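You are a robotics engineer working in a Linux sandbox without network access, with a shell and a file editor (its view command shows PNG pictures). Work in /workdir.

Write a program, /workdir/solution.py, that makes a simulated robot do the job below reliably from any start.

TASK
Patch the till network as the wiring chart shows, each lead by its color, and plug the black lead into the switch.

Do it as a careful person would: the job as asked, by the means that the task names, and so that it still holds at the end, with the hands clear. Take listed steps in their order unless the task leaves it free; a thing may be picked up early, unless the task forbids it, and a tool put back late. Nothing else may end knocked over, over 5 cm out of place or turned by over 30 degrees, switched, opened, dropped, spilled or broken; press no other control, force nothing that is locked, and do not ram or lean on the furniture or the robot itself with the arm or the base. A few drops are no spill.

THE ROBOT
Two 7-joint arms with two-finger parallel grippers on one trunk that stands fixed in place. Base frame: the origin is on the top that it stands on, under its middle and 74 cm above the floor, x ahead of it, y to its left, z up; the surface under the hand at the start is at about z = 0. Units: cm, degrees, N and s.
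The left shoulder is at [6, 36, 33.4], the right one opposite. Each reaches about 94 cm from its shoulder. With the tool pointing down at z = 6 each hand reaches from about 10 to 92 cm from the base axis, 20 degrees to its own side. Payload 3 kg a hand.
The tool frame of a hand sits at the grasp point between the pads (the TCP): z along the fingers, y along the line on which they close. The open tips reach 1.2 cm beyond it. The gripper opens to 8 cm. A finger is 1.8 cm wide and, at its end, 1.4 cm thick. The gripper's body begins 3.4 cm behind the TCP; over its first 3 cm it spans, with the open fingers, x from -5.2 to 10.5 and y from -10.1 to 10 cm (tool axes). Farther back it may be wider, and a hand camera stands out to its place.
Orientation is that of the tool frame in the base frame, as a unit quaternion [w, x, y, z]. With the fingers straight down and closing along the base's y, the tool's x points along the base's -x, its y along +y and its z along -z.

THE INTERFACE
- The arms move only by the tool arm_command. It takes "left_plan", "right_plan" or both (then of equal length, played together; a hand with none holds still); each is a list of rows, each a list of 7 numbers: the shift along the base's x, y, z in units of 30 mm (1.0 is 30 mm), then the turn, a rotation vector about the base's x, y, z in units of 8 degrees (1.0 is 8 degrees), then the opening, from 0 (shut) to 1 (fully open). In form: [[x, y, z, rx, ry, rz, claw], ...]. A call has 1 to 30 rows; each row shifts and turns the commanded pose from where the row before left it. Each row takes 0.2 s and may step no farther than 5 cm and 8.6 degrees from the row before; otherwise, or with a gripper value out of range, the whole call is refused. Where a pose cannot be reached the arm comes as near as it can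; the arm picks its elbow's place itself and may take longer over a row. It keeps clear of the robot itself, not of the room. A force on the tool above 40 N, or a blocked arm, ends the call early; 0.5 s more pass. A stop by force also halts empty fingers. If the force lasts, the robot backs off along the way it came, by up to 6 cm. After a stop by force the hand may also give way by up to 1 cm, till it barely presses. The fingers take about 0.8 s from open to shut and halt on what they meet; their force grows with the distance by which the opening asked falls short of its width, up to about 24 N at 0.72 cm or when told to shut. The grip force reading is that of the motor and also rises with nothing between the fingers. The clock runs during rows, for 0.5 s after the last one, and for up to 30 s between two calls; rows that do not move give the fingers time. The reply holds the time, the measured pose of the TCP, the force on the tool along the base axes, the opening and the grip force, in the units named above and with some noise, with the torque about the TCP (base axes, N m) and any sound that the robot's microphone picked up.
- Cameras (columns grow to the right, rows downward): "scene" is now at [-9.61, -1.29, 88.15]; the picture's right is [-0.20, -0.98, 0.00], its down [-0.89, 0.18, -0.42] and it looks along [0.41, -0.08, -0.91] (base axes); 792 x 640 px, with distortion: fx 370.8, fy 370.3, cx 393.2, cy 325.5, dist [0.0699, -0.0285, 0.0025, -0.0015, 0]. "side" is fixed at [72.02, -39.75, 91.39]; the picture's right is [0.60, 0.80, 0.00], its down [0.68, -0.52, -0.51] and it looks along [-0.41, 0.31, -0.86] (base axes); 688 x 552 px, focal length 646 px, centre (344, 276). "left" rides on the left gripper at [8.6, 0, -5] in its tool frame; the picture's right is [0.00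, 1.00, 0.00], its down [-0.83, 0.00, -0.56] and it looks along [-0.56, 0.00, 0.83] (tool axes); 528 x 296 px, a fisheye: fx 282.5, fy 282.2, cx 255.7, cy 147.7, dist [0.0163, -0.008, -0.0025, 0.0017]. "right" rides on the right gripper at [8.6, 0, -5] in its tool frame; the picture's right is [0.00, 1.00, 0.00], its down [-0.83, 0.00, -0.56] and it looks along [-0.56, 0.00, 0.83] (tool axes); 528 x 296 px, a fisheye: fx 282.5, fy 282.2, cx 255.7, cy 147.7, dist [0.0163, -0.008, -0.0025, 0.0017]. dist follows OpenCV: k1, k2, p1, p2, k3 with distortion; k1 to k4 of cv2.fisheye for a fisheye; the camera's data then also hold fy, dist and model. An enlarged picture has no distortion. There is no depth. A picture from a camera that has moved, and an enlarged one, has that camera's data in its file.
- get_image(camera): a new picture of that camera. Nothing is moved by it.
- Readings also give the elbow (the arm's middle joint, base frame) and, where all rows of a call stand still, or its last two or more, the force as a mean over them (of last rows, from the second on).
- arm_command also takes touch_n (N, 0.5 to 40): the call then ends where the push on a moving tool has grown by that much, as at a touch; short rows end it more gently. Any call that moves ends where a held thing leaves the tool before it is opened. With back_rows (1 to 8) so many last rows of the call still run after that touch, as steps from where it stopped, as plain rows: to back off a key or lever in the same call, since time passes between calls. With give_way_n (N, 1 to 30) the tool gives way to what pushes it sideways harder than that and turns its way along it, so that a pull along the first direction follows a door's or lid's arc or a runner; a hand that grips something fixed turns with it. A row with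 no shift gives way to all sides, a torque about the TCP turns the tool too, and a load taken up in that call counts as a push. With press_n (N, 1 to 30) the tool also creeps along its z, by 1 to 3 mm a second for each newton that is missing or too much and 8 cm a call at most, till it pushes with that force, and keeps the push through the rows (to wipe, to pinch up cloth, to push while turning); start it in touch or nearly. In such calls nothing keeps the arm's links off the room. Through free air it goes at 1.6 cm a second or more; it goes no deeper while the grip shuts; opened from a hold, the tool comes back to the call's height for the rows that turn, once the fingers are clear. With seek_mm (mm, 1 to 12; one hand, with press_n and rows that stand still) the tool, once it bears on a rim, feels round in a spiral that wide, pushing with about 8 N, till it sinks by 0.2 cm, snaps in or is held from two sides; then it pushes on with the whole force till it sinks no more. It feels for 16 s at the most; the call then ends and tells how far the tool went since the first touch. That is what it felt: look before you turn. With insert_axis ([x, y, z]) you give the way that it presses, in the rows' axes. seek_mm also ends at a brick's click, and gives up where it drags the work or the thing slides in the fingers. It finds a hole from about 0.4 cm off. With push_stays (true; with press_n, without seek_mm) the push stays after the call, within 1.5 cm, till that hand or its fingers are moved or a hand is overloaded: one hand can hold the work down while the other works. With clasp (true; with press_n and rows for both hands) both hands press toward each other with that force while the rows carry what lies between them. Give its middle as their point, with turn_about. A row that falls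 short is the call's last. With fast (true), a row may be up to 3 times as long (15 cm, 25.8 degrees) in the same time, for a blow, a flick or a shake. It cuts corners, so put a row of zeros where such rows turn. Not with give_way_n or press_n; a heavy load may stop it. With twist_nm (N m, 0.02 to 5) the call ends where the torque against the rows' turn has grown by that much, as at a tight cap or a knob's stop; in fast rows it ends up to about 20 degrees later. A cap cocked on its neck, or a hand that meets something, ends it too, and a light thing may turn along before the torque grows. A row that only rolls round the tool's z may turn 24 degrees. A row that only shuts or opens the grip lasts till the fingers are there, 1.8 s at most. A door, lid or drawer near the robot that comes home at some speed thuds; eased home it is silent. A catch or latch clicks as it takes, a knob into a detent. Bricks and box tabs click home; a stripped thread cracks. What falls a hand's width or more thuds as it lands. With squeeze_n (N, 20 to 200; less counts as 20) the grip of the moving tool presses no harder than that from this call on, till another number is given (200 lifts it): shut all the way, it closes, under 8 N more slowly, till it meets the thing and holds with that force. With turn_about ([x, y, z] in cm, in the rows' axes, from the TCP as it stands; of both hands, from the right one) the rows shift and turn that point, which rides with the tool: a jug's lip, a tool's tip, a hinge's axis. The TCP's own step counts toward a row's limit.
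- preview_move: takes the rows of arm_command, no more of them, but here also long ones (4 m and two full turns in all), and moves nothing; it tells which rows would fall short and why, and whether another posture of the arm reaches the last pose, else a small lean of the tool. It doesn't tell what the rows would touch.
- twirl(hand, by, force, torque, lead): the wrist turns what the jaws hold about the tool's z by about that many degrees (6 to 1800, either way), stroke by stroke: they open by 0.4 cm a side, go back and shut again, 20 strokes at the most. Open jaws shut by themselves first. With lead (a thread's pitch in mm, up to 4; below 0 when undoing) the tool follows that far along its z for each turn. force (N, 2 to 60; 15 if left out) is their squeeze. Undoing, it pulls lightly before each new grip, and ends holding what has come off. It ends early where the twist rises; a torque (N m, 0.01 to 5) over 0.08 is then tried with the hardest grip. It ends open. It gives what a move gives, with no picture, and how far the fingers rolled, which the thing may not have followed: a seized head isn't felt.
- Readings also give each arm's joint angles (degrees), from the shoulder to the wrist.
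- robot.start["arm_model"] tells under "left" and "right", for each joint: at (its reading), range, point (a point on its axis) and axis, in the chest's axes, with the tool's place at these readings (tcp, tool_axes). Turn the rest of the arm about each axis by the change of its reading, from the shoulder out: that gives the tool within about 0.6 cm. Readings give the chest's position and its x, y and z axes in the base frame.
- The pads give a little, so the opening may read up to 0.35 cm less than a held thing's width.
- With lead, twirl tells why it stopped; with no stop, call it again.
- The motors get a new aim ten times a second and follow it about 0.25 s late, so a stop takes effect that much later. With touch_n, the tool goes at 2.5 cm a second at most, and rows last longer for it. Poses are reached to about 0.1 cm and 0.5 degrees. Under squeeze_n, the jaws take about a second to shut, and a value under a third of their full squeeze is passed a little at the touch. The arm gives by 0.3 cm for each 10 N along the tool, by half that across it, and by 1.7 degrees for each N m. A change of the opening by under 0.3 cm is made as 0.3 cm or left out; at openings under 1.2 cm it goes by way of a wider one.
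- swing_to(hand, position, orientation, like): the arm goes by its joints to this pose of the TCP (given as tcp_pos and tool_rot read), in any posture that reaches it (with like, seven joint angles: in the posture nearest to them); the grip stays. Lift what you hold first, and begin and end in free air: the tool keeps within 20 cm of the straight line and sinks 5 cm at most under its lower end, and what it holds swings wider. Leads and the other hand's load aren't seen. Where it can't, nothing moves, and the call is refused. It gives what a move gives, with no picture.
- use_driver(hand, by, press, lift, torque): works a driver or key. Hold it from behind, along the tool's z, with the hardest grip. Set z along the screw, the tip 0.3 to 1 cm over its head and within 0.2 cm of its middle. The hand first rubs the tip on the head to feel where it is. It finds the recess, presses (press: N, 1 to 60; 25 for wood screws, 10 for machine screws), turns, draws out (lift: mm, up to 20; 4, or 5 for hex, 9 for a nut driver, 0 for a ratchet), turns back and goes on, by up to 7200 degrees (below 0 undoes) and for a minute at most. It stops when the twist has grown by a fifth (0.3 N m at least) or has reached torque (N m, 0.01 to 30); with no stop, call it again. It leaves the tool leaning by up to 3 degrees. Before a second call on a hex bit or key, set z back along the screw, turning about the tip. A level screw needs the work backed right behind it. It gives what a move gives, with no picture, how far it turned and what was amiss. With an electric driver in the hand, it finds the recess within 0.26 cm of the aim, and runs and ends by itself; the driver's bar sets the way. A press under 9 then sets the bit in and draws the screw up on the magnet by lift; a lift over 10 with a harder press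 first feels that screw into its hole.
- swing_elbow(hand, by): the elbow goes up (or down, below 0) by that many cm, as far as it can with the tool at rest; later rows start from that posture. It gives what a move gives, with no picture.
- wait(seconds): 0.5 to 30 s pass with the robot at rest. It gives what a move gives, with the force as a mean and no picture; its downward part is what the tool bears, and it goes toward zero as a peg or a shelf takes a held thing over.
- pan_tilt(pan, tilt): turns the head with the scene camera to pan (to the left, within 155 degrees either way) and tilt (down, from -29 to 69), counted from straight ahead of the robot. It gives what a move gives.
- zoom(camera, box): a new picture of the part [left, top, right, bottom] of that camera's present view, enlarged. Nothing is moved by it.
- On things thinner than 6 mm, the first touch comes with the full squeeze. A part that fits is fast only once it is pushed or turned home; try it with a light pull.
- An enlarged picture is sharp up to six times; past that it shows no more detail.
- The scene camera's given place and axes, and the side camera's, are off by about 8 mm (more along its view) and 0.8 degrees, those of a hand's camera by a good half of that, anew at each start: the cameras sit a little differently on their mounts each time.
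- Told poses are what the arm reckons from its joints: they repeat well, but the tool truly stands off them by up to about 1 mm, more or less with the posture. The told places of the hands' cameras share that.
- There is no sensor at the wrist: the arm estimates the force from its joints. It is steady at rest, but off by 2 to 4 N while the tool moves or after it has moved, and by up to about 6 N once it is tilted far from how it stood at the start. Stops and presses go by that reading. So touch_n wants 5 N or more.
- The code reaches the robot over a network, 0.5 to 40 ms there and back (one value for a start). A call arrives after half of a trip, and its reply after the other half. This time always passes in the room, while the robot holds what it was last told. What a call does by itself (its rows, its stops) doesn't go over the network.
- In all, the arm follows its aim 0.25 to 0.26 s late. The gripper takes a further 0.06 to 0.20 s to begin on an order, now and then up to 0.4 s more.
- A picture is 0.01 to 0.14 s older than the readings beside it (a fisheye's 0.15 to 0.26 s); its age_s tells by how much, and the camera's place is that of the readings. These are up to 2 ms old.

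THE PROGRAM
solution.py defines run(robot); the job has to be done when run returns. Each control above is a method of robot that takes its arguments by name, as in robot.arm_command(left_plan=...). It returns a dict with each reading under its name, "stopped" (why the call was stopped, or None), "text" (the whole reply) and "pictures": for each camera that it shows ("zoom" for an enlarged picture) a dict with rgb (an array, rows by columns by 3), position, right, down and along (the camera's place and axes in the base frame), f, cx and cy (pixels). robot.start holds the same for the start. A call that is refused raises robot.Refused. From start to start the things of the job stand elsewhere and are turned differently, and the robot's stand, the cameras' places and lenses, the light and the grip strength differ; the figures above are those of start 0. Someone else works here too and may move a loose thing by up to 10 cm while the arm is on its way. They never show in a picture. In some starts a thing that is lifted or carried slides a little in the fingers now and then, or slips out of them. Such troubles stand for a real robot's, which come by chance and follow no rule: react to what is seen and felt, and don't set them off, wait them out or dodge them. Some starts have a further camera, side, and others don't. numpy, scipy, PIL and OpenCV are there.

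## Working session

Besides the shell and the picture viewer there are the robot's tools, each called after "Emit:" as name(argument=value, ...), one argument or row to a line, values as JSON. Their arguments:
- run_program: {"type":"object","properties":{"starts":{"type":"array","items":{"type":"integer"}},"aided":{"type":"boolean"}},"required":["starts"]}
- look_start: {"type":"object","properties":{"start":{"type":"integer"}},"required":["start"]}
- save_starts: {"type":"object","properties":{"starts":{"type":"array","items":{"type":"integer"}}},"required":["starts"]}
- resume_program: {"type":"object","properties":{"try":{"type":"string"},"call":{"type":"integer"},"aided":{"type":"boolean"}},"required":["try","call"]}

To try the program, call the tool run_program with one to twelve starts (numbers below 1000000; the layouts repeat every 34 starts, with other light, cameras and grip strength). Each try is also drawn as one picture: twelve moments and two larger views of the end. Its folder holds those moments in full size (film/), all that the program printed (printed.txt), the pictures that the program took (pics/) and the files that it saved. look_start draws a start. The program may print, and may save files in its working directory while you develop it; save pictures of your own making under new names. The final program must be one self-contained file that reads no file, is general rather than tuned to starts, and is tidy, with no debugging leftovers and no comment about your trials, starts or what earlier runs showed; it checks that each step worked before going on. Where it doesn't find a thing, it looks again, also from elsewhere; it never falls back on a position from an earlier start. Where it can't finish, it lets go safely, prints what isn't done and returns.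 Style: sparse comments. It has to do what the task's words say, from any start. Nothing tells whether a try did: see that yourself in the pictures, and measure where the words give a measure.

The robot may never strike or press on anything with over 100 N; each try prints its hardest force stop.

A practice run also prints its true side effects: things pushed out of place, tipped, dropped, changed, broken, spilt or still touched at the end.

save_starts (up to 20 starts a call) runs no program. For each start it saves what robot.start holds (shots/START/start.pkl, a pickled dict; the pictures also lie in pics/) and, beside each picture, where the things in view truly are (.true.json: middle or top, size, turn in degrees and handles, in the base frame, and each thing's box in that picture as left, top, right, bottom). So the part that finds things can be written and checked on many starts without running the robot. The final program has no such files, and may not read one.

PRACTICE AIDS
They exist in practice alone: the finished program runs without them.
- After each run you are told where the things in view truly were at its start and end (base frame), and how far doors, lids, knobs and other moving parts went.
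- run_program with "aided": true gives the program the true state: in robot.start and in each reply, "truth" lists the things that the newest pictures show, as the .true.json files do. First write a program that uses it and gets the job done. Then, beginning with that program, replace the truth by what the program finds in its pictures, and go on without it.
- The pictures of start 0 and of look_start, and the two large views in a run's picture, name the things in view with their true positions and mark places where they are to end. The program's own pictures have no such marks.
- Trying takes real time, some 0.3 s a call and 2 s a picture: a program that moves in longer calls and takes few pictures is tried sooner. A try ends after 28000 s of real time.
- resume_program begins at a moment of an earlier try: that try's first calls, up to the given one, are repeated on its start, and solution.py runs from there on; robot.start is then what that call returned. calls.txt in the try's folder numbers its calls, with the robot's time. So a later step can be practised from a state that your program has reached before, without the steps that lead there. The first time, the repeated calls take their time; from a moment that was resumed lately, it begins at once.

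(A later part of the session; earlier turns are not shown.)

View /workdir/tmp/m0.png

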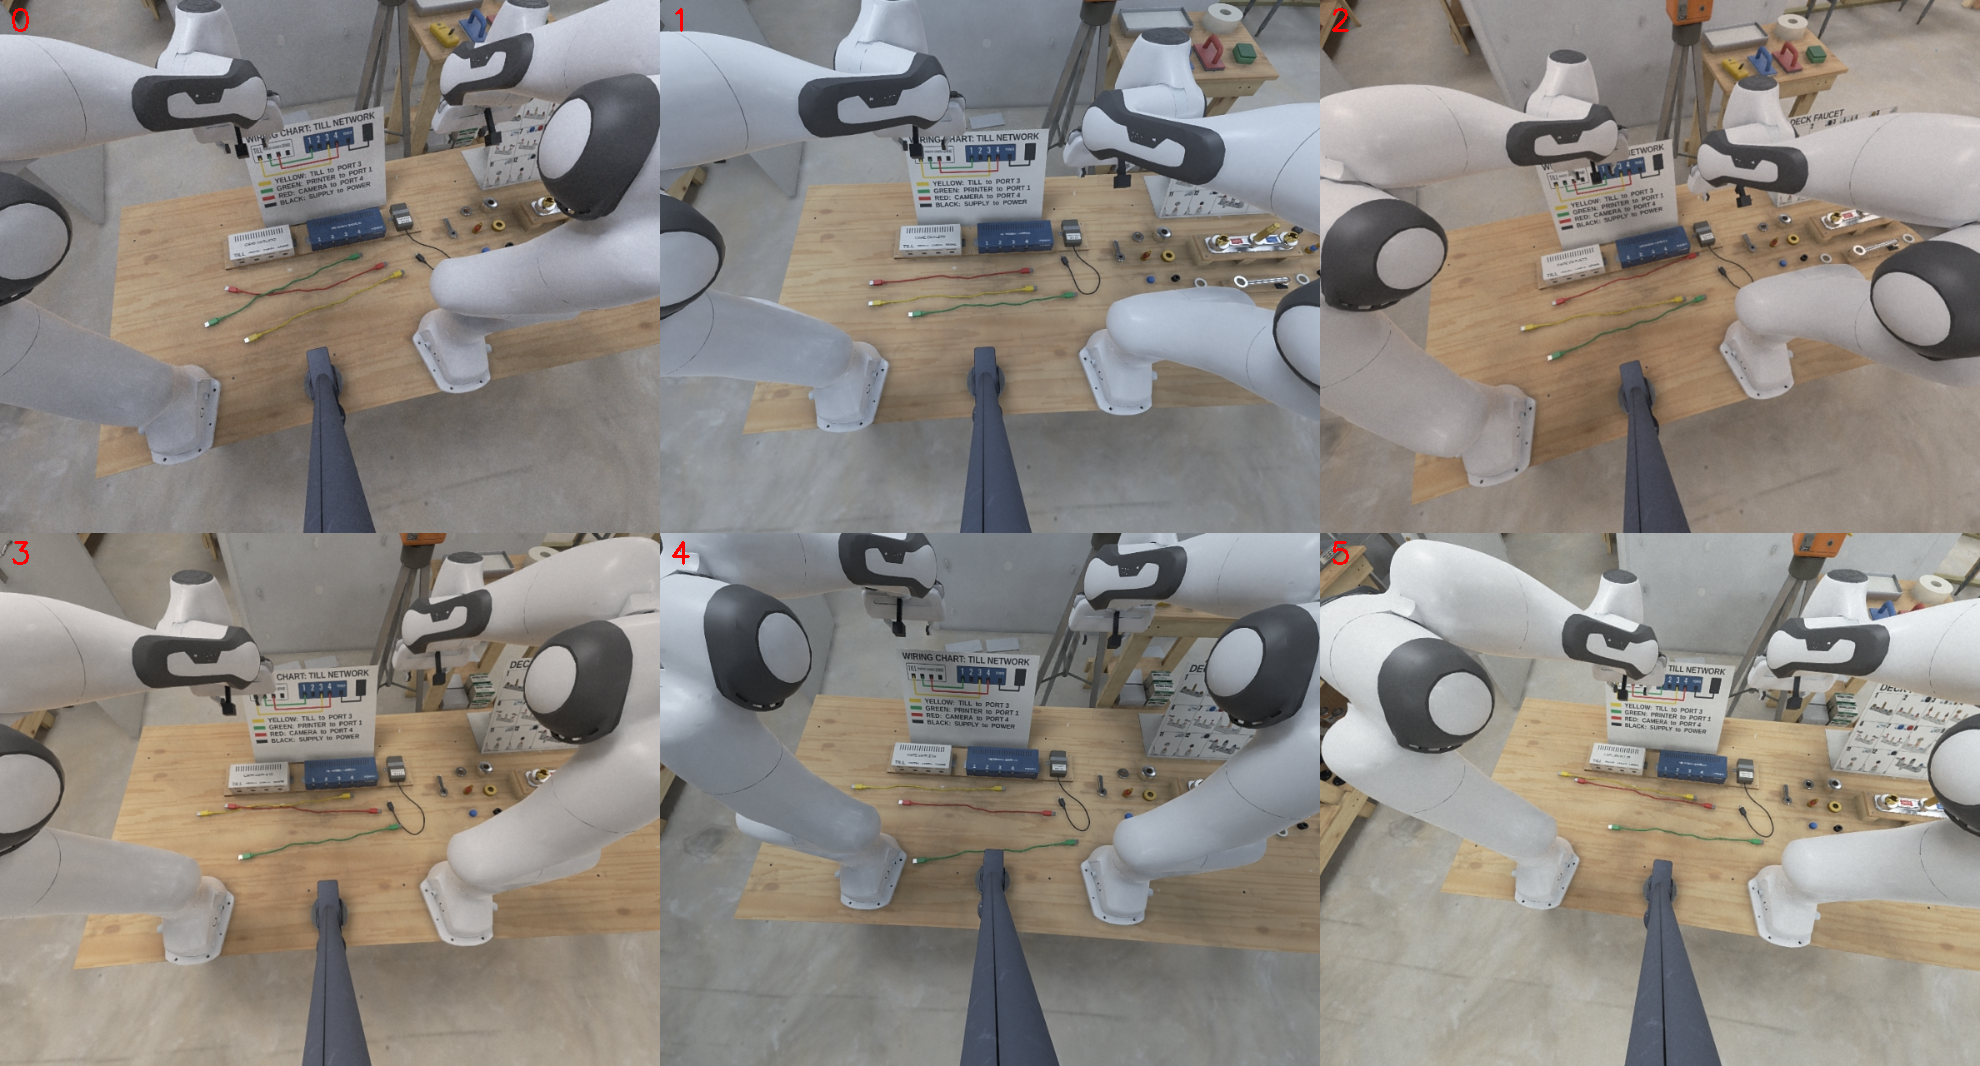

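View /workdir/tmp/m1.png

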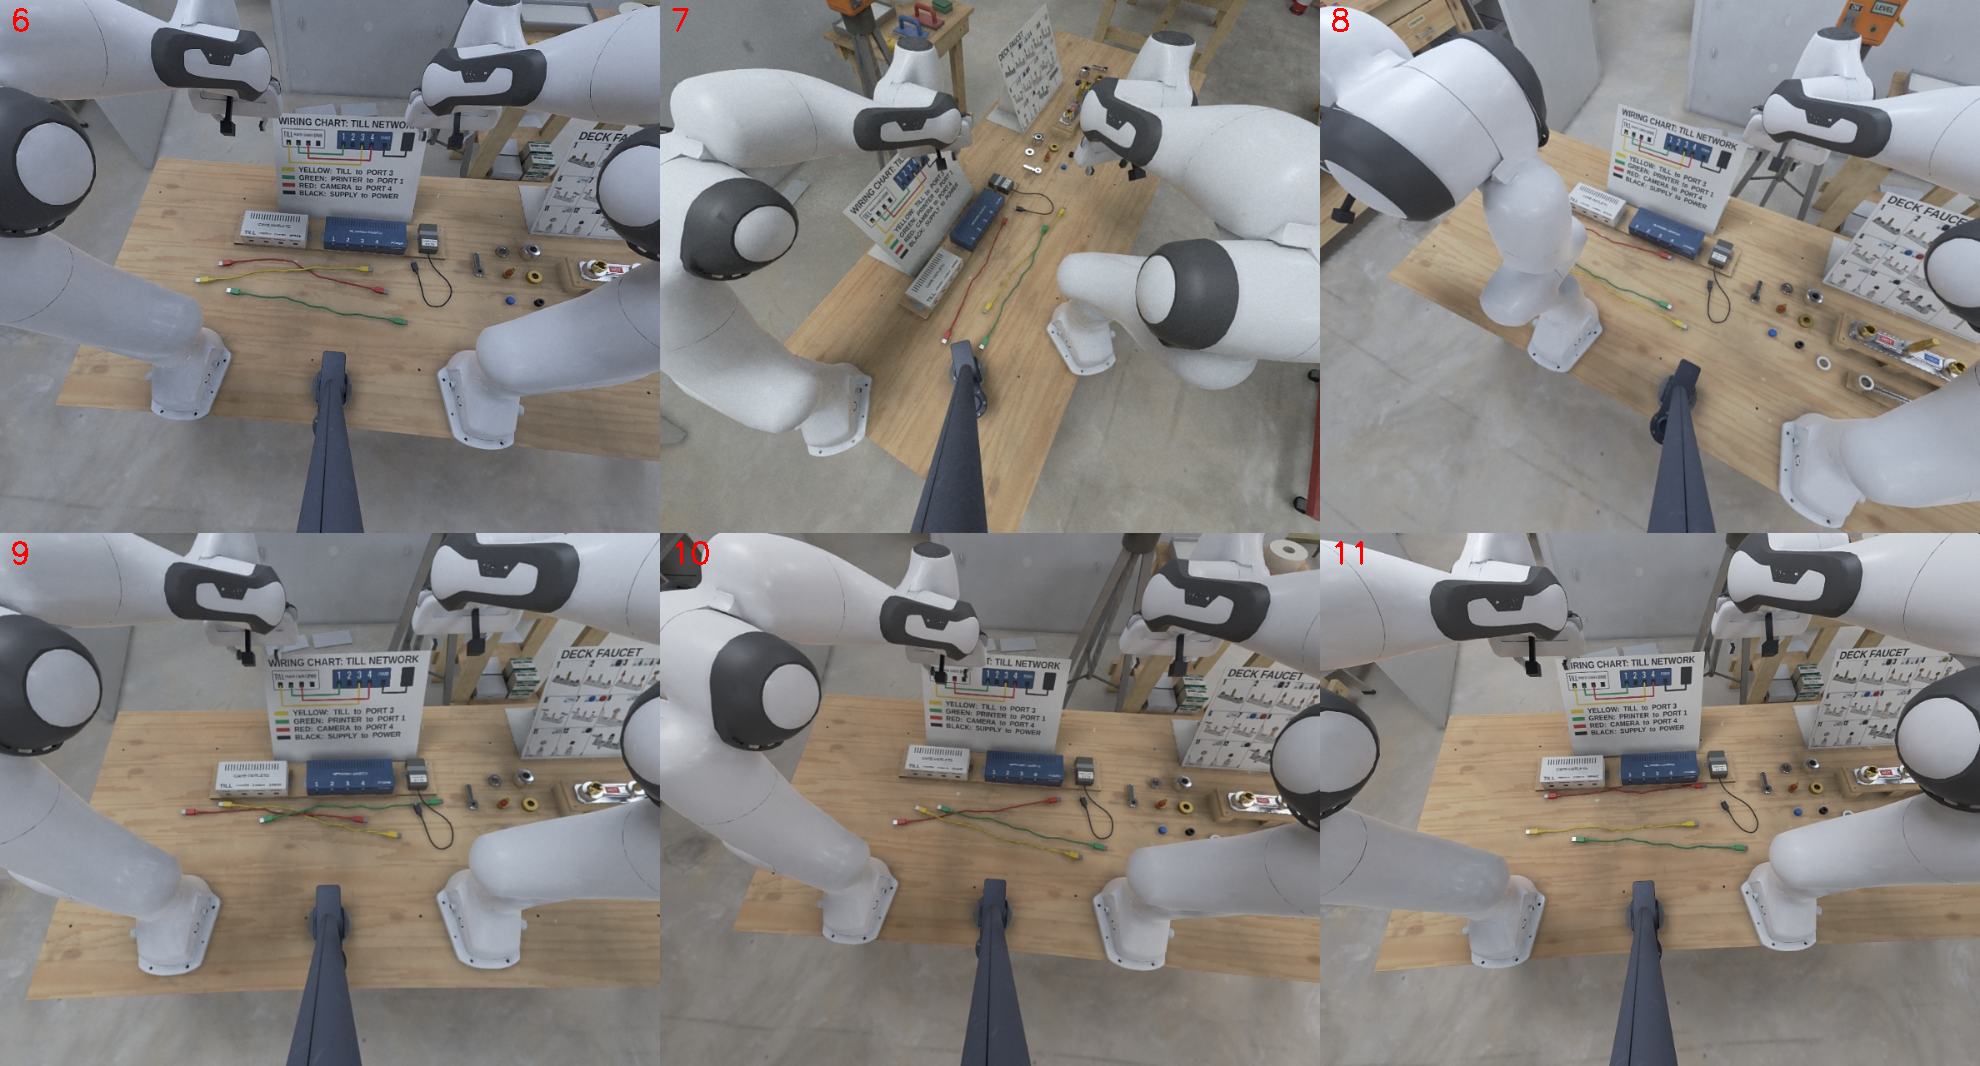

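```bash
cd /workdir; cat > tmp/mont2.py <<'E'
import pickle, numpy as np, cv2, json, sys
ims=[]
def proj(p,X):
    R=np.array([p['right'],p['down'],p['along']]); c=(X-p['position'])@R.T
    x=c[...,0]/c[...,2]; y=c[...,1]/c[...,2]; r2=x*x+y*y
    k1,k2,p1,p2,k3=p['dist']
    d=1+k1*r2+k2*r2*r2+k3*r2**3
    xd=x*d+2*p1*x*y+p2*(r2+2*x*x); yd=y*d+p1*(r2+2*y*y)+2*p2*x*y
    return np.stack([p['f']*xd+p['cx'],p['fy']*yd+p['cy']],-1)
for s in range(34):
    st=pickle.load(open(f'shots/{s}/start.pkl','rb'))
    t=json.load(open(f'shots/{s}/pics/000_scene.true.json'))
    p=st['pictures']['scene']
    xs=np.arange(85,5,-0.25); ys=np.arange(60,-60,-0.25)
    X=np.stack(np.broadcast_arrays(xs[:,None],ys[None,:],0.),-1)
    uv=proj(p,X).astype(np.float32)
    im=cv2.remap(p['rgb'],uv[...,0],uv[...,1],cv2.INTER_CUBIC)
    cv2.putText(im,str(s),(10,30),0,1,(255,0,0),2)
    ims.append(im)
    print(s,' '.join(f"{x['name'][0]}({x['centre'][0]:.0f},{x['centre'][1]:.0f},{x['centre'][2]},{x['yaw']:.0f},{x['tilt']})" for x in t['things'] if 'plug' in x['name']))
for k in range(0,34,12):
    g=ims[k:k+12]
    while len(g)<12: g.append(np.zeros_like(ims[0]))
    cv2.imwrite(f'tmp/o{k//12}.png',np.vstack([np.hstack(g[:4]),np.hstack(g[4:8]),np.hstack(g[8:])])[...,::-1])
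E
python3 tmp/mont2.py
```

```text
0 y(16,18,0.7,12,90) y(26,-29,0.7,-168,90) g(23,28,0.7,14,90) g(35,-18,0.7,-174,90) r(32,22,0.7,-24,90) r(30,-25,0.7,-169,90) b(31,-37,0.7,-62,90)
1 y(24,32,0.7,3,90) y(27,-16,0.7,-177,90) g(20,20,0.7,4,90) g(24,-27,0.7,-176,90) r(31,33,0.7,2,90) r(33,-15,0.7,-178,90) b(36,-27,0.7,-71,90)
2 y(28,27,0.7,-4,90) y(24,-20,0.7,176,90) g(17,21,0.7,7,90) g(23,-27,0.7,-173,90) r(34,18,0.7,6,90) r(39,-30,0.7,-174,90) b(31,-37,0.7,-76,90)
3 y(33,39,0.7,2,90) y(37,-9,0.7,-176,90) g(18,25,0.7,8,90) g(25,-23,0.7,-172,90) r(36,31,0.7,-9,89) r(31,-17,0.7,175,90) b(33,-22,0.7,-75,90)
4 y(28,47,0.7,2,90) y(30,-1,0.7,-178,90) g(5,22,0.7,10,90) g(13,-24,0.7,-170,90) r(24,30,0.7,-1,90) r(22,-18,0.7,179,90) b(27,-22,0.7,-71,90)
5 y(37,40,0.7,-2,90) y(33,-8,0.7,175,90) g(18,18,0.7,2,90) g(20,-30,0.7,-178,90) r(35,34,0.7,-6,90) r(31,-14,0.7,174,90) b(31,-25,0.7,-64,90)
6 y(27,39,0.7,10,90) y(34,-8,0.7,180,90) g(24,30,0.7,-6,90) g(19,-18,0.7,174,90) r(33,34,0.7,14,90) r(28,-12,0.7,170,90) b(37,-22,0.7,-72,90)
7 y(18,-10,0.7,38,90) y(47,-48,0.7,-141,90) g(7,-7,0.7,44,90) g(42,-39,0.7,-125,86) r(12,4,0.7,51,90) r(49,-26,0.7,-129,90) b(53,-32,0.7,-30,90)
8 y(19,54,0.7,-1,90) y(18,6,0.7,179,90) g(20,61,0.7,2,90) g(22,13,0.7,-178,90) r(33,68,0.7,5,90) r(37,20,0.7,-175,90) b(35,4,0.7,-71,90)
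9 y(33,28,0.7,-5,90) y(22,-18,0.7,170,90) g(28,17,0.8,13,85) g(32,-31,0.7,-176,90) r(30,38,0.7,-1,90) r(27,-9,0.7,170,89) b(30,-25,0.8,-72,93)
10 y(29,24,0.7,-20,87) y(18,-22,0.7,168,90) g(30,17,0.7,-14,89) g(21,-30,0.7,171,90) r(24,30,0.7,11,90) r(35,-17,0.7,-167,90) b(36,-25,0.7,-73,90)
11 y(26,32,0.7,0,90) y(26,-16,0.7,180,90) g(22,19,0.7,-6,90) g(18,-29,0.7,174,90) r(37,28,0.7,2,90) r(39,-20,0.7,-178,90) b(32,-26,0.7,-68,90)
12 y(36,39,0.7,2,90) y(38,-9,0.7,-178,90) g(16,25,0.7,8,90) g(22,-22,0.7,-172,90) r(25,35,0.7,7,90) r(31,-12,0.7,-173,90) b(35,-22,0.7,-75,90)
13 y(37,42,0.7,-5,90) y(33,-5,0.7,175,90) g(23,23,0.7,-4,90) g(20,-24,0.7,176,90) r(31,24,0.7,-9,90) r(24,-23,0.7,171,90) b(35,-24,0.7,-76,90)
14 y(34,24,0.7,-9,90) y(26,-23,0.7,171,90) g(18,22,0.7,-4,90) g(14,-25,0.7,176,90) r(37,40,0.7,-1,90) r(37,-7,0.7,179,90) b(36,-24,0.7,-77,90)
15 y(36,37,0.7,0,90) y(36,-11,0.7,-180,90) g(19,27,0.7,4,90) g(22,-21,0.7,-176,90) r(33,40,0.7,-3,90) r(30,-8,0.7,177,90) b(34,-22,0.7,-69,90)
16 y(26,44,0.7,19,90) y(36,-2,0.7,-171,90) g(28,29,0.7,-10,90) g(16,-17,0.7,164,90) r(36,36,0.7,-2,90) r(27,-11,0.7,168,90) b(32,-12,0.7,-75,90)
17 y(38,16,0.7,3,90) y(28,-30,0.7,165,90) g(10,10,0.7,12,90) g(20,-37,0.7,-168,90) r(30,20,0.7,4,90) r(38,-27,0.7,178,90) b(34,-35,0.7,-72,90)
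18 y(38,52,0.7,2,90) y(39,4,0.7,-180,90) g(21,30,0.7,-12,90) g(12,-16,0.7,168,90) r(34,41,0.7,3,90) r(30,-7,0.7,170,90) b(37,-15,0.7,-72,90)
19 y(37,15,0.7,-13,90) y(26,-32,0.7,167,90) g(17,21,0.7,6,90) g(22,-27,0.7,-174,90) r(22,22,0.7,9,90) r(30,-25,0.7,-168,89) b(33,-33,0.7,-72,90)
20 y(29,21,0.7,-6,90) y(16,-25,0.7,166,90) g(22,32,0.7,-8,90) g(28,-15,0.7,-163,90) r(36,40,0.7,-5,90) r(31,-8,0.7,175,90) b(34,-24,0.7,-62,90)
21 y(32,23,0.7,-6,90) y(21,-24,0.7,174,90) g(18,24,0.7,-11,90) g(9,-23,0.7,169,90) r(26,28,0.7,1,90) r(31,-20,0.7,-179,90) b(27,-31,0.7,-69,90)
22 y(36,41,0.7,-3,90) y(32,-6,0.7,166,90) g(18,25,0.7,-4,90) g(14,-22,0.7,176,90) r(30,35,0.7,10,90) r(38,-12,0.7,-175,90) b(30,-21,0.7,-68,90)
23 y(16,27,0.7,10,90) y(28,-20,0.7,-167,90) g(24,28,0.7,9,90) g(21,-19,0.7,174,90) r(36,41,0.7,-1,90) r(35,-6,0.7,179,90) b(34,-23,0.7,-75,90)
24 y(33,31,0.7,18,88) y(37,-16,0.7,-178,90) g(20,27,0.7,2,90) g(21,-21,0.7,-178,90) r(40,40,0.7,-5,90) r(29,-7,0.7,169,90) b(32,-27,0.7,-76,90)
25 y(24,21,0.7,1,90) y(20,-27,0.7,179,90) g(20,27,0.7,1,90) g(26,-20,0.7,-179,90) r(29,34,0.7,7,90) r(35,-13,0.7,-173,90) b(34,-26,0.7,-62,90)
26 y(27,33,0.7,11,90) y(37,-14,0.7,-179,90) g(11,22,0.7,14,90) g(22,-24,0.7,-166,90) r(34,28,0.7,4,90) r(25,-18,0.7,165,90) b(34,-21,0.7,-62,90)
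27 y(29,51,0.7,0,90) y(32,4,0.7,-176,90) g(23,52,0.7,1,90) g(24,4,0.7,-179,90) r(31,44,0.7,-5,88) r(30,-4,0.7,-178,90) b(30,-10,0.7,-73,90)
28 y(12,22,0.7,35,87) y(19,-21,0.7,153,90) g(20,23,0.7,-11,90) g(11,-24,0.7,171,90) r(32,36,0.7,-5,90) r(28,-12,0.7,175,90) b(34,-27,0.7,-64,90)
29 y(16,18,0.7,49,90) y(33,-24,0.7,178,90) g(31,12,1.2,-34,91) g(19,-34,0.7,177,90) r(29,19,0.7,7,90) r(21,-27,0.7,167,90) b(34,-28,0.7,-76,90)
30 y(16,29,0.7,10,90) y(26,-18,0.7,-171,90) g(25,23,0.7,5,90) g(19,-23,0.7,-177,90) r(30,38,0.7,-1,90) r(29,-10,0.7,179,90) b(34,-20,0.7,-70,90)
31 y(24,22,0.7,-7,90) y(22,-26,0.7,-173,89) g(16,24,0.7,-3,90) g(13,-24,0.7,177,90) r(31,30,0.7,-17,90) r(19,-16,0.7,171,90) b(32,-22,0.7,-65,90)
32 y(28,28,0.7,-1,90) y(26,-19,0.7,179,90) g(24,22,0.7,-5,90) g(20,-26,0.7,175,90) r(33,38,0.7,4,90) r(37,-9,0.7,-176,90) b(33,-21,0.7,-72,90)
33 y(18,24,0.7,8,90) y(27,-23,0.7,179,90) g(25,22,0.7,-7,90) g(18,-25,0.7,178,90) r(33,27,0.7,1,90) r(34,-21,0.7,-179,90) b(33,-29,0.7,-64,90)
```

View /workdir/tmp/o0.png

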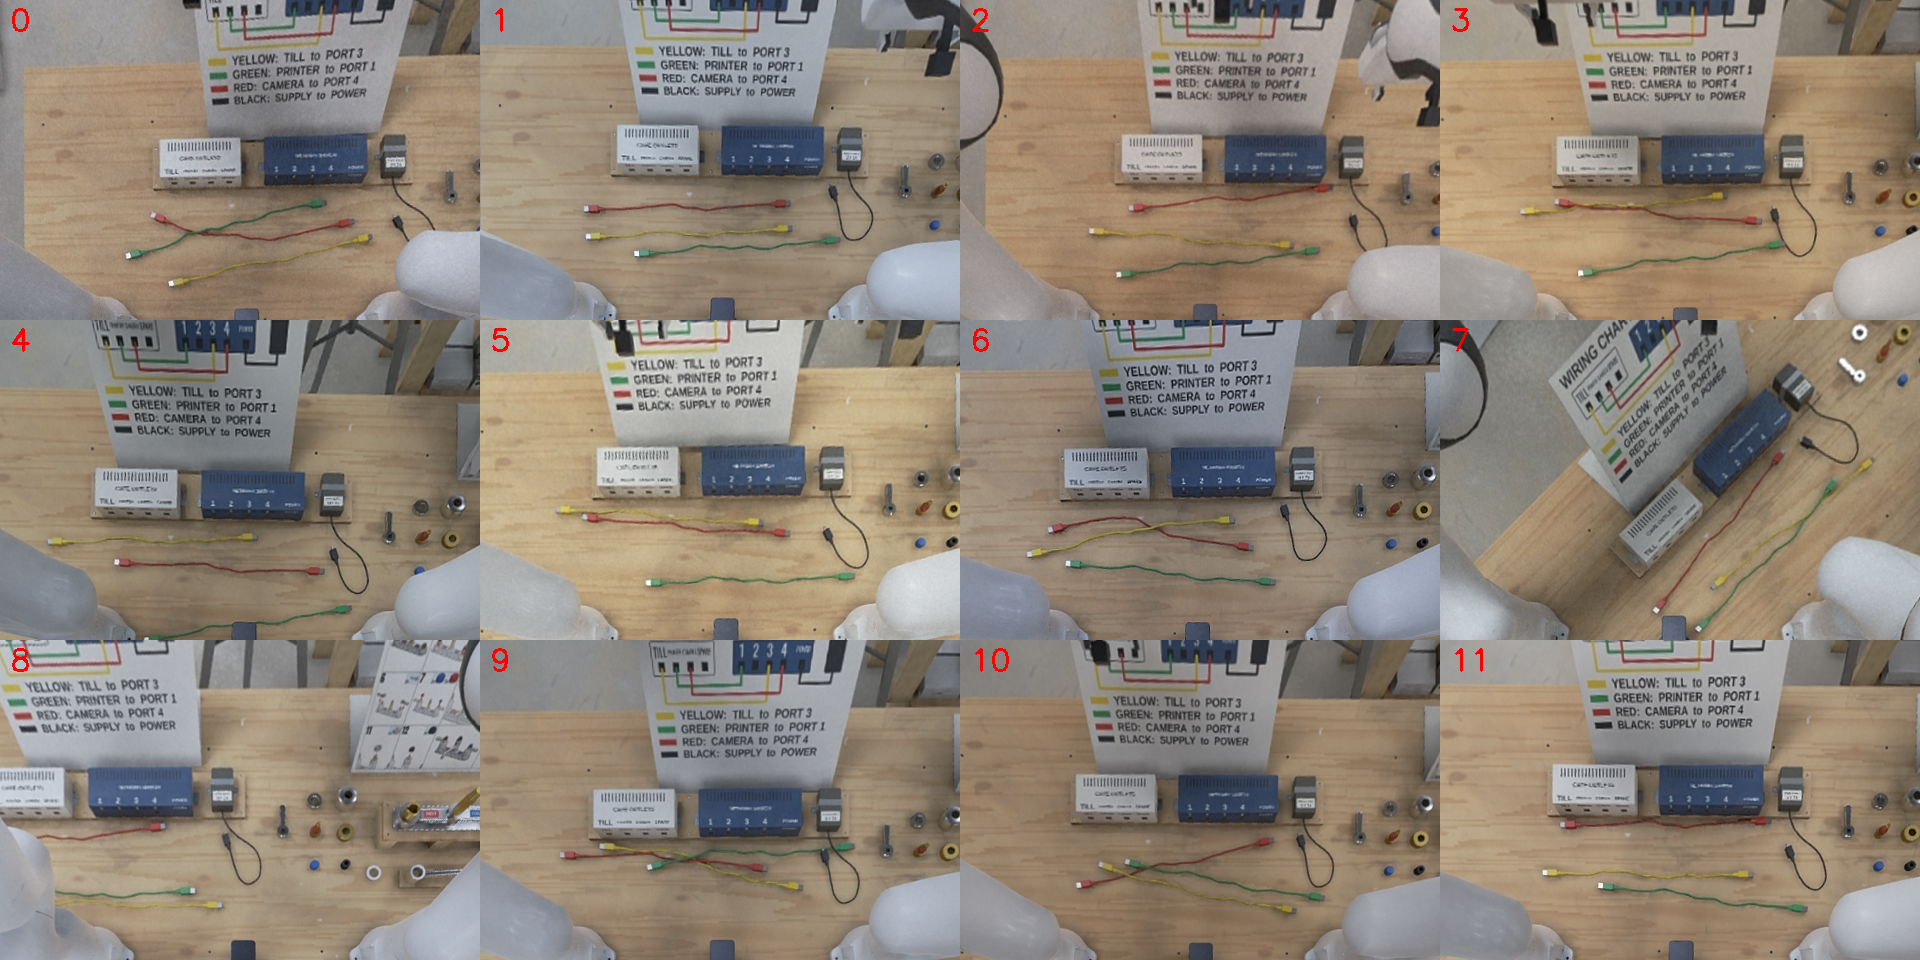

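View /workdir/tmp/o1.png

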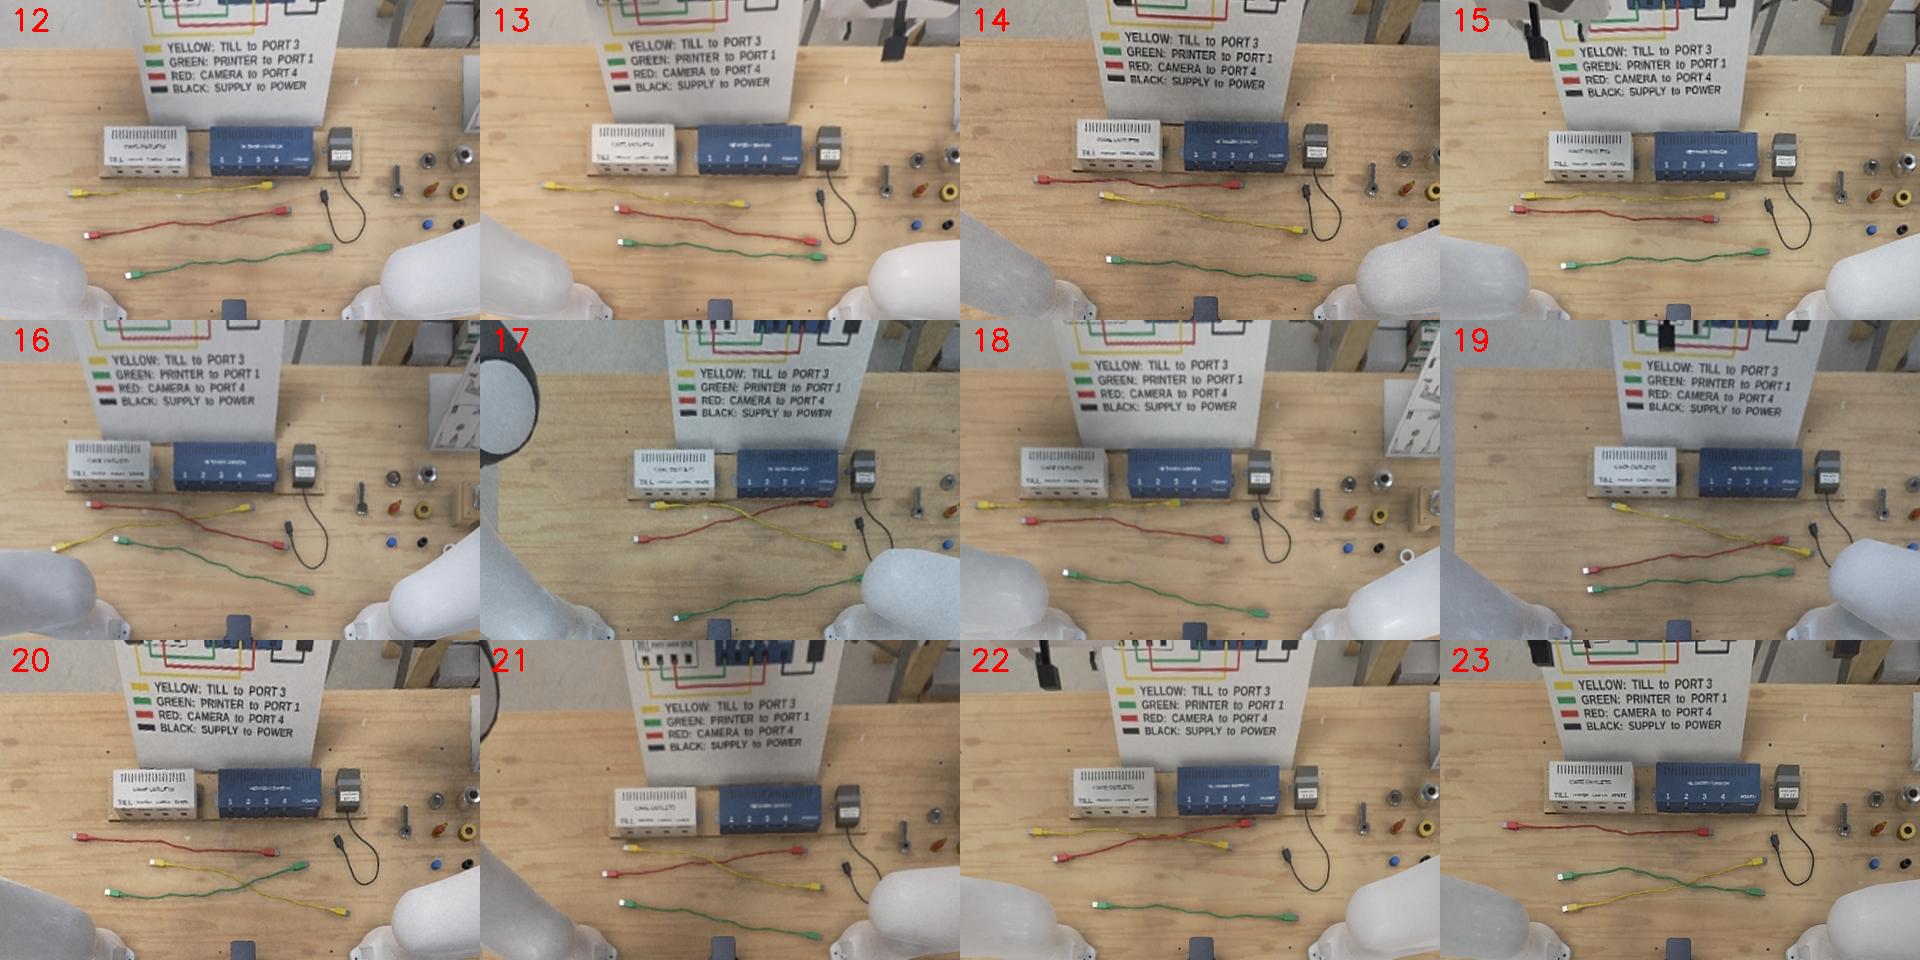

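View /workdir/tmp/o2.png

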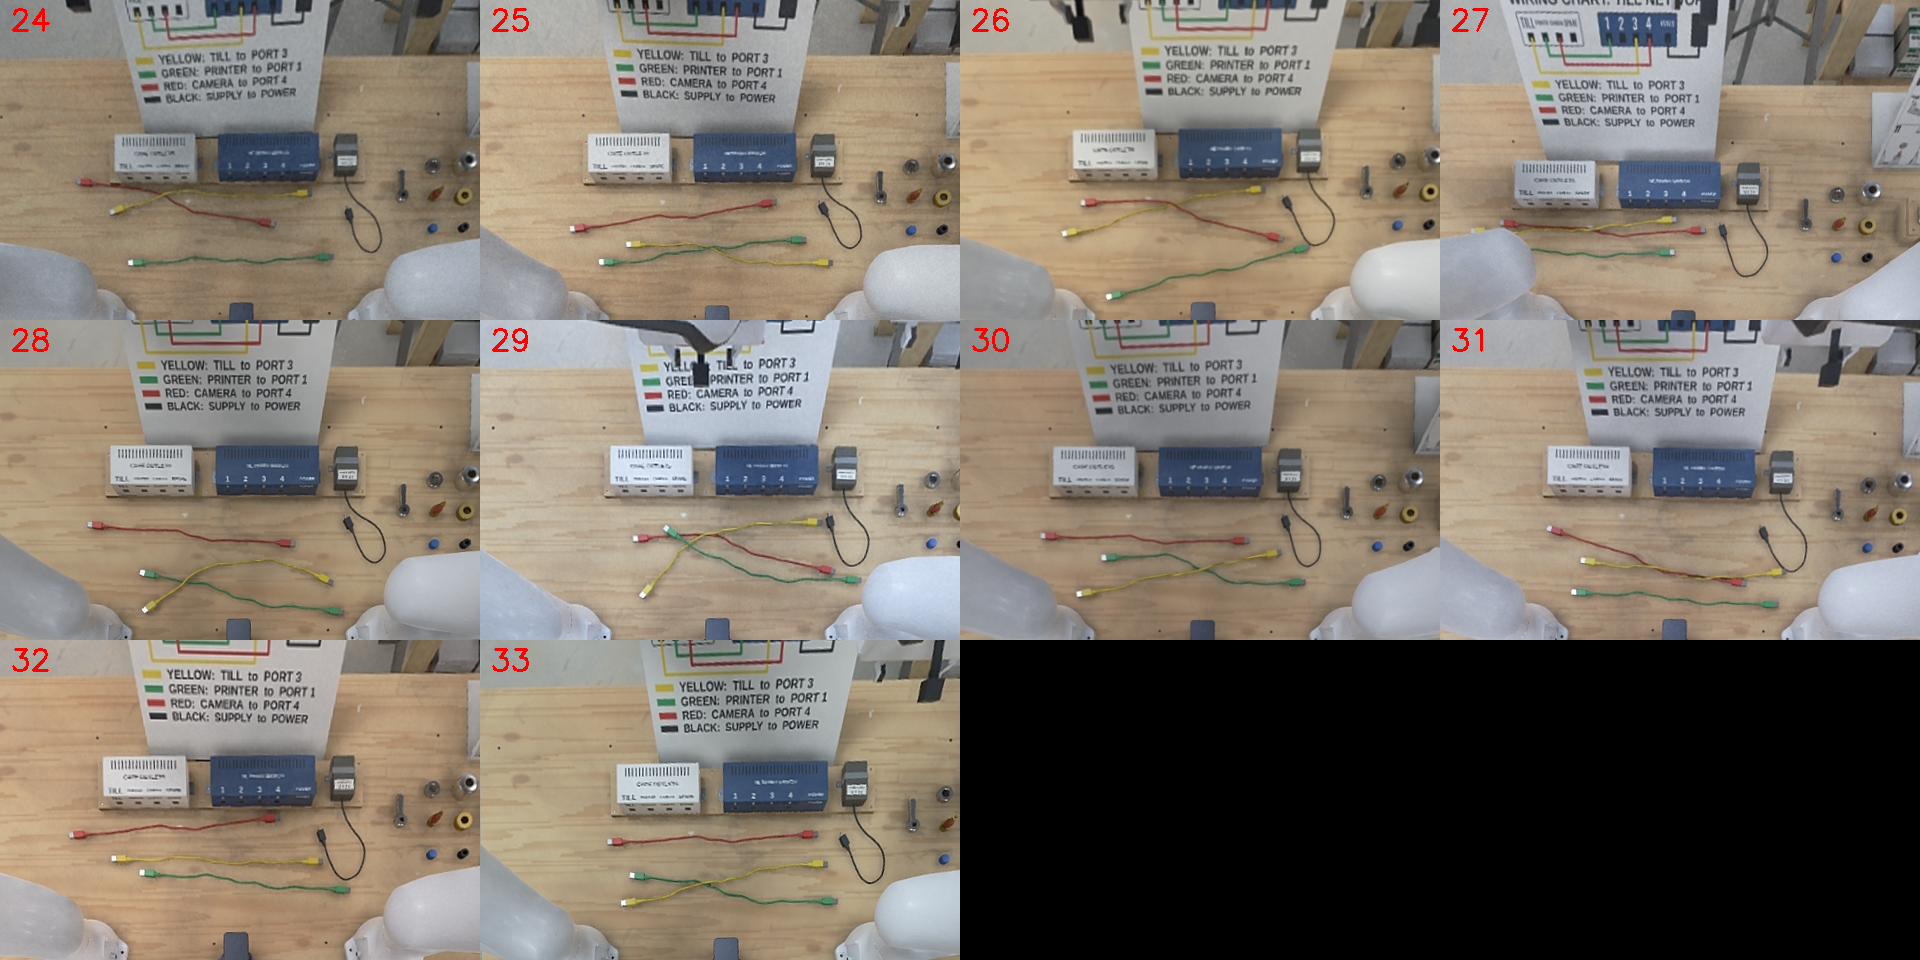

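```bash
cd /workdir; cat > tmp/lib0.py <<'E'
import numpy as np, cv2, pickle, time
from scipy.spatial.transform import Rotation as Rot

def quat(q): return Rot.from_quat([q[1],q[2],q[3],q[0]])
DOWN=Rot.from_quat([0,1,0,0])
def down(yaw=0,pitch=0):
    return Rot.from_euler('z',yaw,degrees=True)*Rot.from_euler('y',-pitch,degrees=True)*DOWN
class B:
    def __init__(s,robot):
        s.r=robot; s.last=robot.start; s.n=0; s.log=[]
    def pose(s,h): return np.array(s.last[h+'_tcp_pos'],float),quat(s.last[h+'_tool_rot'])
    def call(s,name,**k):
        t=time.time()
        r=getattr(s.r,name)(**k)
        if 'left_tcp_pos' in r: s.last=r
        s.log.append((name,k,r))
        return r
    def go(s,h,p,R=None,w=1.0,step=4.0,**k):
        p0,R0=s.pose(h)
        if R is None: R=R0
        d=np.array(p,float)-p0; rv=(R*R0.inv()).as_rotvec(degrees=True)
        n=int(max(1,np.ceil(np.linalg.norm(d)/step),np.ceil(np.linalg.norm(rv)/8)))
        rows=[[*(d/n/3),*(rv/n/8),w] for _ in range(n)]
        rows=[[float(x) for x in r] for r in rows]
        for i in range(0,n,30):
            r=s.call('arm_command',**{h+'_plan':rows[i:i+30]},**k)
        p1,R1=s.pose(h)
        print('go',h,np.round(p,2),'err',np.round(p1-p,2),np.round((R1*R.inv()).as_rotvec(degrees=True),2),r['stopped'],r[h+'_joint angles'],r[h+'_contact_force'],r[h+'_gripper_width'],r['time_s'])
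        return r
    def save(s):
        pickle.dump(s.log,open('log.pkl','wb'))
E
cat tmp/lib0.py > solution.py; cat >> solution.py <<'E'
def run(robot):
    b=B(robot)
    t=time.time()
    r=b.call('zoom',camera='scene',box=[290,120,470,280]); print(r['text'], {k:(v if k!='rgb' else v.shape) for k,v in r['pictures']['zoom'].items()})
    r=b.call('zoom',camera='scene',box=[260,250,392,356]); print({k:(v if k!='rgb' else v.shape) for k,v in r['pictures']['zoom'].items()})
    r=b.call('zoom',camera='scene',box=[360,230,520,340])
    r=b.call('zoom',camera='scene',box=[230,330,330,420])
    r=b.go('left',[38,10,30],down())
    print(r['text'], list(r['pictures']))
    r=b.go('left',[38,10,14],down())
    r=b.call('get_image',camera='left'); print(r['text'])
    r=b.call('zoom',camera='left',box=[132,74,396,222]); print({k:(v if k!='rgb' else v.shape) for k,v in r['pictures']['zoom'].items()})
    r=b.call('zoom',camera='left',box=[0,0,528,296]); print({k:(v if k!='rgb' else v.shape) for k,v in r['pictures']['zoom'].items()})
    r=b.go('left',[34,10,12],down(0,25))
    r=b.call('get_image',camera='left')
    r=b.call('zoom',camera='left',box=[132,74,396,222])
    r=b.go('left',[34,-14,12],down(0,25))
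    r=b.call('get_image',camera='left')
    r=b.call('zoom',camera='left',box=[132,74,396,222])
    r=b.go('left',[34,-22,12],down(0,25))
    r=b.call('get_image',camera='left')
    r=b.call('zoom',camera='left',box=[132,74,396,222])
    r=b.go('left',[34,21.9,8],down(0,0))
    r=b.call('get_image',camera='left')
    r=b.call('zoom',camera='left',box=[176,100,336,220])
    r=b.go('left',[32.5,21.9,8],down(66,0))
    r=b.call('get_image',camera='left')
    r=b.call('zoom',camera='left',box=[176,120,336,240])
    r=b.go('left',[32.5,21.9,8],down(66,0),w=0.0)
    r=b.call('wait',seconds=1)
    r=b.call('get_image',camera='left')
    r=b.call('zoom',camera='left',box=[176,196,336,296])
    r=b.go('right',[34,-40,28],down(0,0))
    r=b.go('right',[32,-37,8],down(0,0))
    r=b.call('get_image',camera='right')
    r=b.call('zoom',camera='right',box=[176,100,336,220])
    print(time.time()-t)
    b.save()
E
```

```text
(no output)
```

Emit:
run_program(
  starts=[0],
  aided=true,
)

```text
start 0: the program ran to its end; ended at 21 s after 32 calls; force stops 0; side effects: none; picture: runs/003_start0/film.png
truly, at the start (base frame, cm): yellow patch lead middle [21.3, -5.8, 0.3]; yellow plug middle [16.1, 17.5, 0.7], turned 12.0 degrees; yellow plug middle [26.3, -29.2, 0.7], turned -168.0 degrees; green patch lead middle [30.0, 5.2, 0.5]; green plug middle [23.3, 28.1, 0.7], turned 14.0 degrees; green plug middle [35.1, -18.1, 0.7], turned -174.0 degrees; red patch lead middle [28.3, -1.2, 0.3]; red plug middle [32.5, 21.9, 0.7], turned -24.0 degrees; red plug middle [30.3, -24.9, 0.7], turned -169.0 degrees; black power lead middle [30.1, -41.8, 0.6]; black plug middle [30.6, -37.1, 0.7], turned -62.0 degrees; chrome spout nut middle [43.6, -58.0, 0.6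], turned -90.0 degrees; faucet lever middle [38.6, -50.2, 0.8], turned 0.0 degrees; wiring chart middle [61.6, -11.8, 13.3], turned -88.0 degrees; red valve cartridge middle [35.8, -58.0, 2.7], turned -70.0 degrees; chrome valve cover middle [43.6, -65.5, 1.6], turned -90.0 degrees
truly, at the end (base frame, cm): yellow patch lead middle [21.3, -5.8, 0.3]; yellow plug middle [16.1, 17.5, 0.7], turned 12.0 degrees; yellow plug middle [26.3, -29.2, 0.7], turned -168.0 degrees; green patch lead middle [30.0, 5.2, 0.5]; green plug middle [23.3, 28.1, 0.7], turned 14.0 degrees; green plug middle [35.1, -18.1, 0.7], turned -174.0 degrees; red patch lead middle [28.3, -1.2, 0.3]; red plug middle [32.5, 21.9, 0.7], turned -24.0 degrees; red plug middle [30.3, -24.9, 0.7], turned -169.0 degrees; black power lead middle [30.1, -41.8, 0.6]; black plug middle [30.6, -37.1, 0.7], turned -62.0 degrees; faucet lever middle [38.6, -50.2, 0.8], turned 0.0 degrees; red valve cartridge middle [35.8, -58.0, 2.7], turned -70.0 degrees; blue index button middle [28.0, -58.0, 0.6], turned -90.0 degrees; chrome spout nut middle [43.6, -58.0, 0.6], turned -90.0 degrees; bonnet nut middle [35.8, -65.5, 0.8], turned -90.0 degrees
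.5, -0.5, 0.3]
left_torque: [0.18, 0.29, -0.02]
left_gripper_width: 8.0
left_grasp_force: 0.0
left_joint angles: [30.6, -21.7, 8.3, 146.4, 3.6, 55.0, 36.3]
left_elbow: [1.8, 37.1, 65.81]
right_tcp_pos: [49.2, -48.69, 28.71]
right_tool_rot: [0.0, -0.001, 1.0, 0.0]
right_contact_force: [0.6, 0.4, 0.2]
right_torque: [-0.09, 0.09, 0.01]
right_gripper_width: 8.0
right_grasp_force: 0.0
right_joint angles: [-17.6, -13.5, 1.2, 140.7, 0.3, 52.8, -16.7]
right_elbow: [6.69, -36.01, 66.09]
left joints allow a turn about the tool's z of: [290.0, -120.0]
chest position: [-0.01, -0.0, 33.4]
chest axes: [[1.0, 0.0, 0.0], [0.0, 1.0, 0.0], [0.0, 0.0, 1.0]]
head pan, tilt: [-11.5, 65.0] []
go left [38 10 14] err [ 0.07 -0.08  0.1 ] [0. 0. 0.] None [29.0, -1.1, 10.3, 153.8, 0.4, 27.3, 38.8] [0.6, 0.6, 0.9] 8.0 3.2
taken
{'position': array([29.53,  9.82, 19.27]), 'right': array([-7.e-04,  1.e+00, -2.e-04]), 'down': array([8.267e-01, 6.000e-04, 5.626e-01]), 'along': array([ 5.626e-01,  3.000e-04, -8.267e-01]), 'f': 511.6, 'cx': 244.5, 'cy': 263.2, 'age_s': 0.221, 'rgb': (528, 528, 3)}
{'position': array([29.53,  9.82, 19.27]), 'right': array([-7.e-04,  1.e+00, -3.e-04]), 'down': array([8.266e-01, 7.000e-04, 5.627e-01]), 'along': array([ 5.627e-01,  3.000e-04, -8.267e-01]), 'f': 167.5, 'cx': 246.0, 'cy': 263.4, 'age_s': 0.218, 'rgb': (528, 528, 3)}
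go left [34 10 12] err [ 0.    0.01 -0.05] [-0.2   0.29 -0.16] None [22.7, -1.1, 15.5, 159.4, -83.5, 14.5, 118.8] [0.6, -1.1, 0.4] 8.0 4.7
go left [ 34 -14  12] err [-0.07 -0.02  0.06] [ 0.34 -0.07  0.07] None [37.8, 24.0, 26.1, 124.7, -61.2, 37.4, 112.4] [-0.7, 0.3, 0.2] 8.0 6.8
go left [ 34 -22  12] err [ 0.05 -0.03 -0.01] [0.31 0.04 0.19] None [43.5, 34.2, 26.5, 108.7, -58.2, 45.2, 109.3] [-0.1, -0.3, 0.0] 8.0 7.9
go left [34.  21.9  8. ] err [-0.01  0.01 -0.03] [-0.57  0.    0.34] None [-5.8, -0.8, 33.9, 171.0, 6.0, 9.4, 22.4] [-0.8, -1.2, -0.5] 8.0 11.0
go left [32.5 21.9  8. ] err [ 0.   -0.03  0.02] [ 0.13  0.22 -0.24] None [-7.2, -2.9, 38.7, 172.9, 10.9, 9.8, 86.4] [-0.1, 0.1, 0.2] 8.0 13.4
go left [32.5 21.9  8. ] err [0.03 0.09 0.04] [-0.07 -0.32 -0.24] None [-7.3, -2.9, 38.6, 173.2, 10.8, 8.9, 86.4] [0.4, -0.5, -0.7] 0.0 14.8
go right [ 34 -40  28] err [ 0.08 -0.03  0.06] [0.   0.   0.11] None [-12.4, -47.8, 4.5, 167.6, 3.8, 60.1, -11.3] [-0.3, 1.6, 0.6] 8.0 18.7
go right [ 32 -37   8] err [-0.04  0.06 -0.02] [-0.11  0.    0.  ] None [-65.5, -50.0, 94.6, 172.0, 87.8, 49.8, -55.1] [-0.3, 1.1, -1.1] 8.0 20.9
24.1832537651062
```

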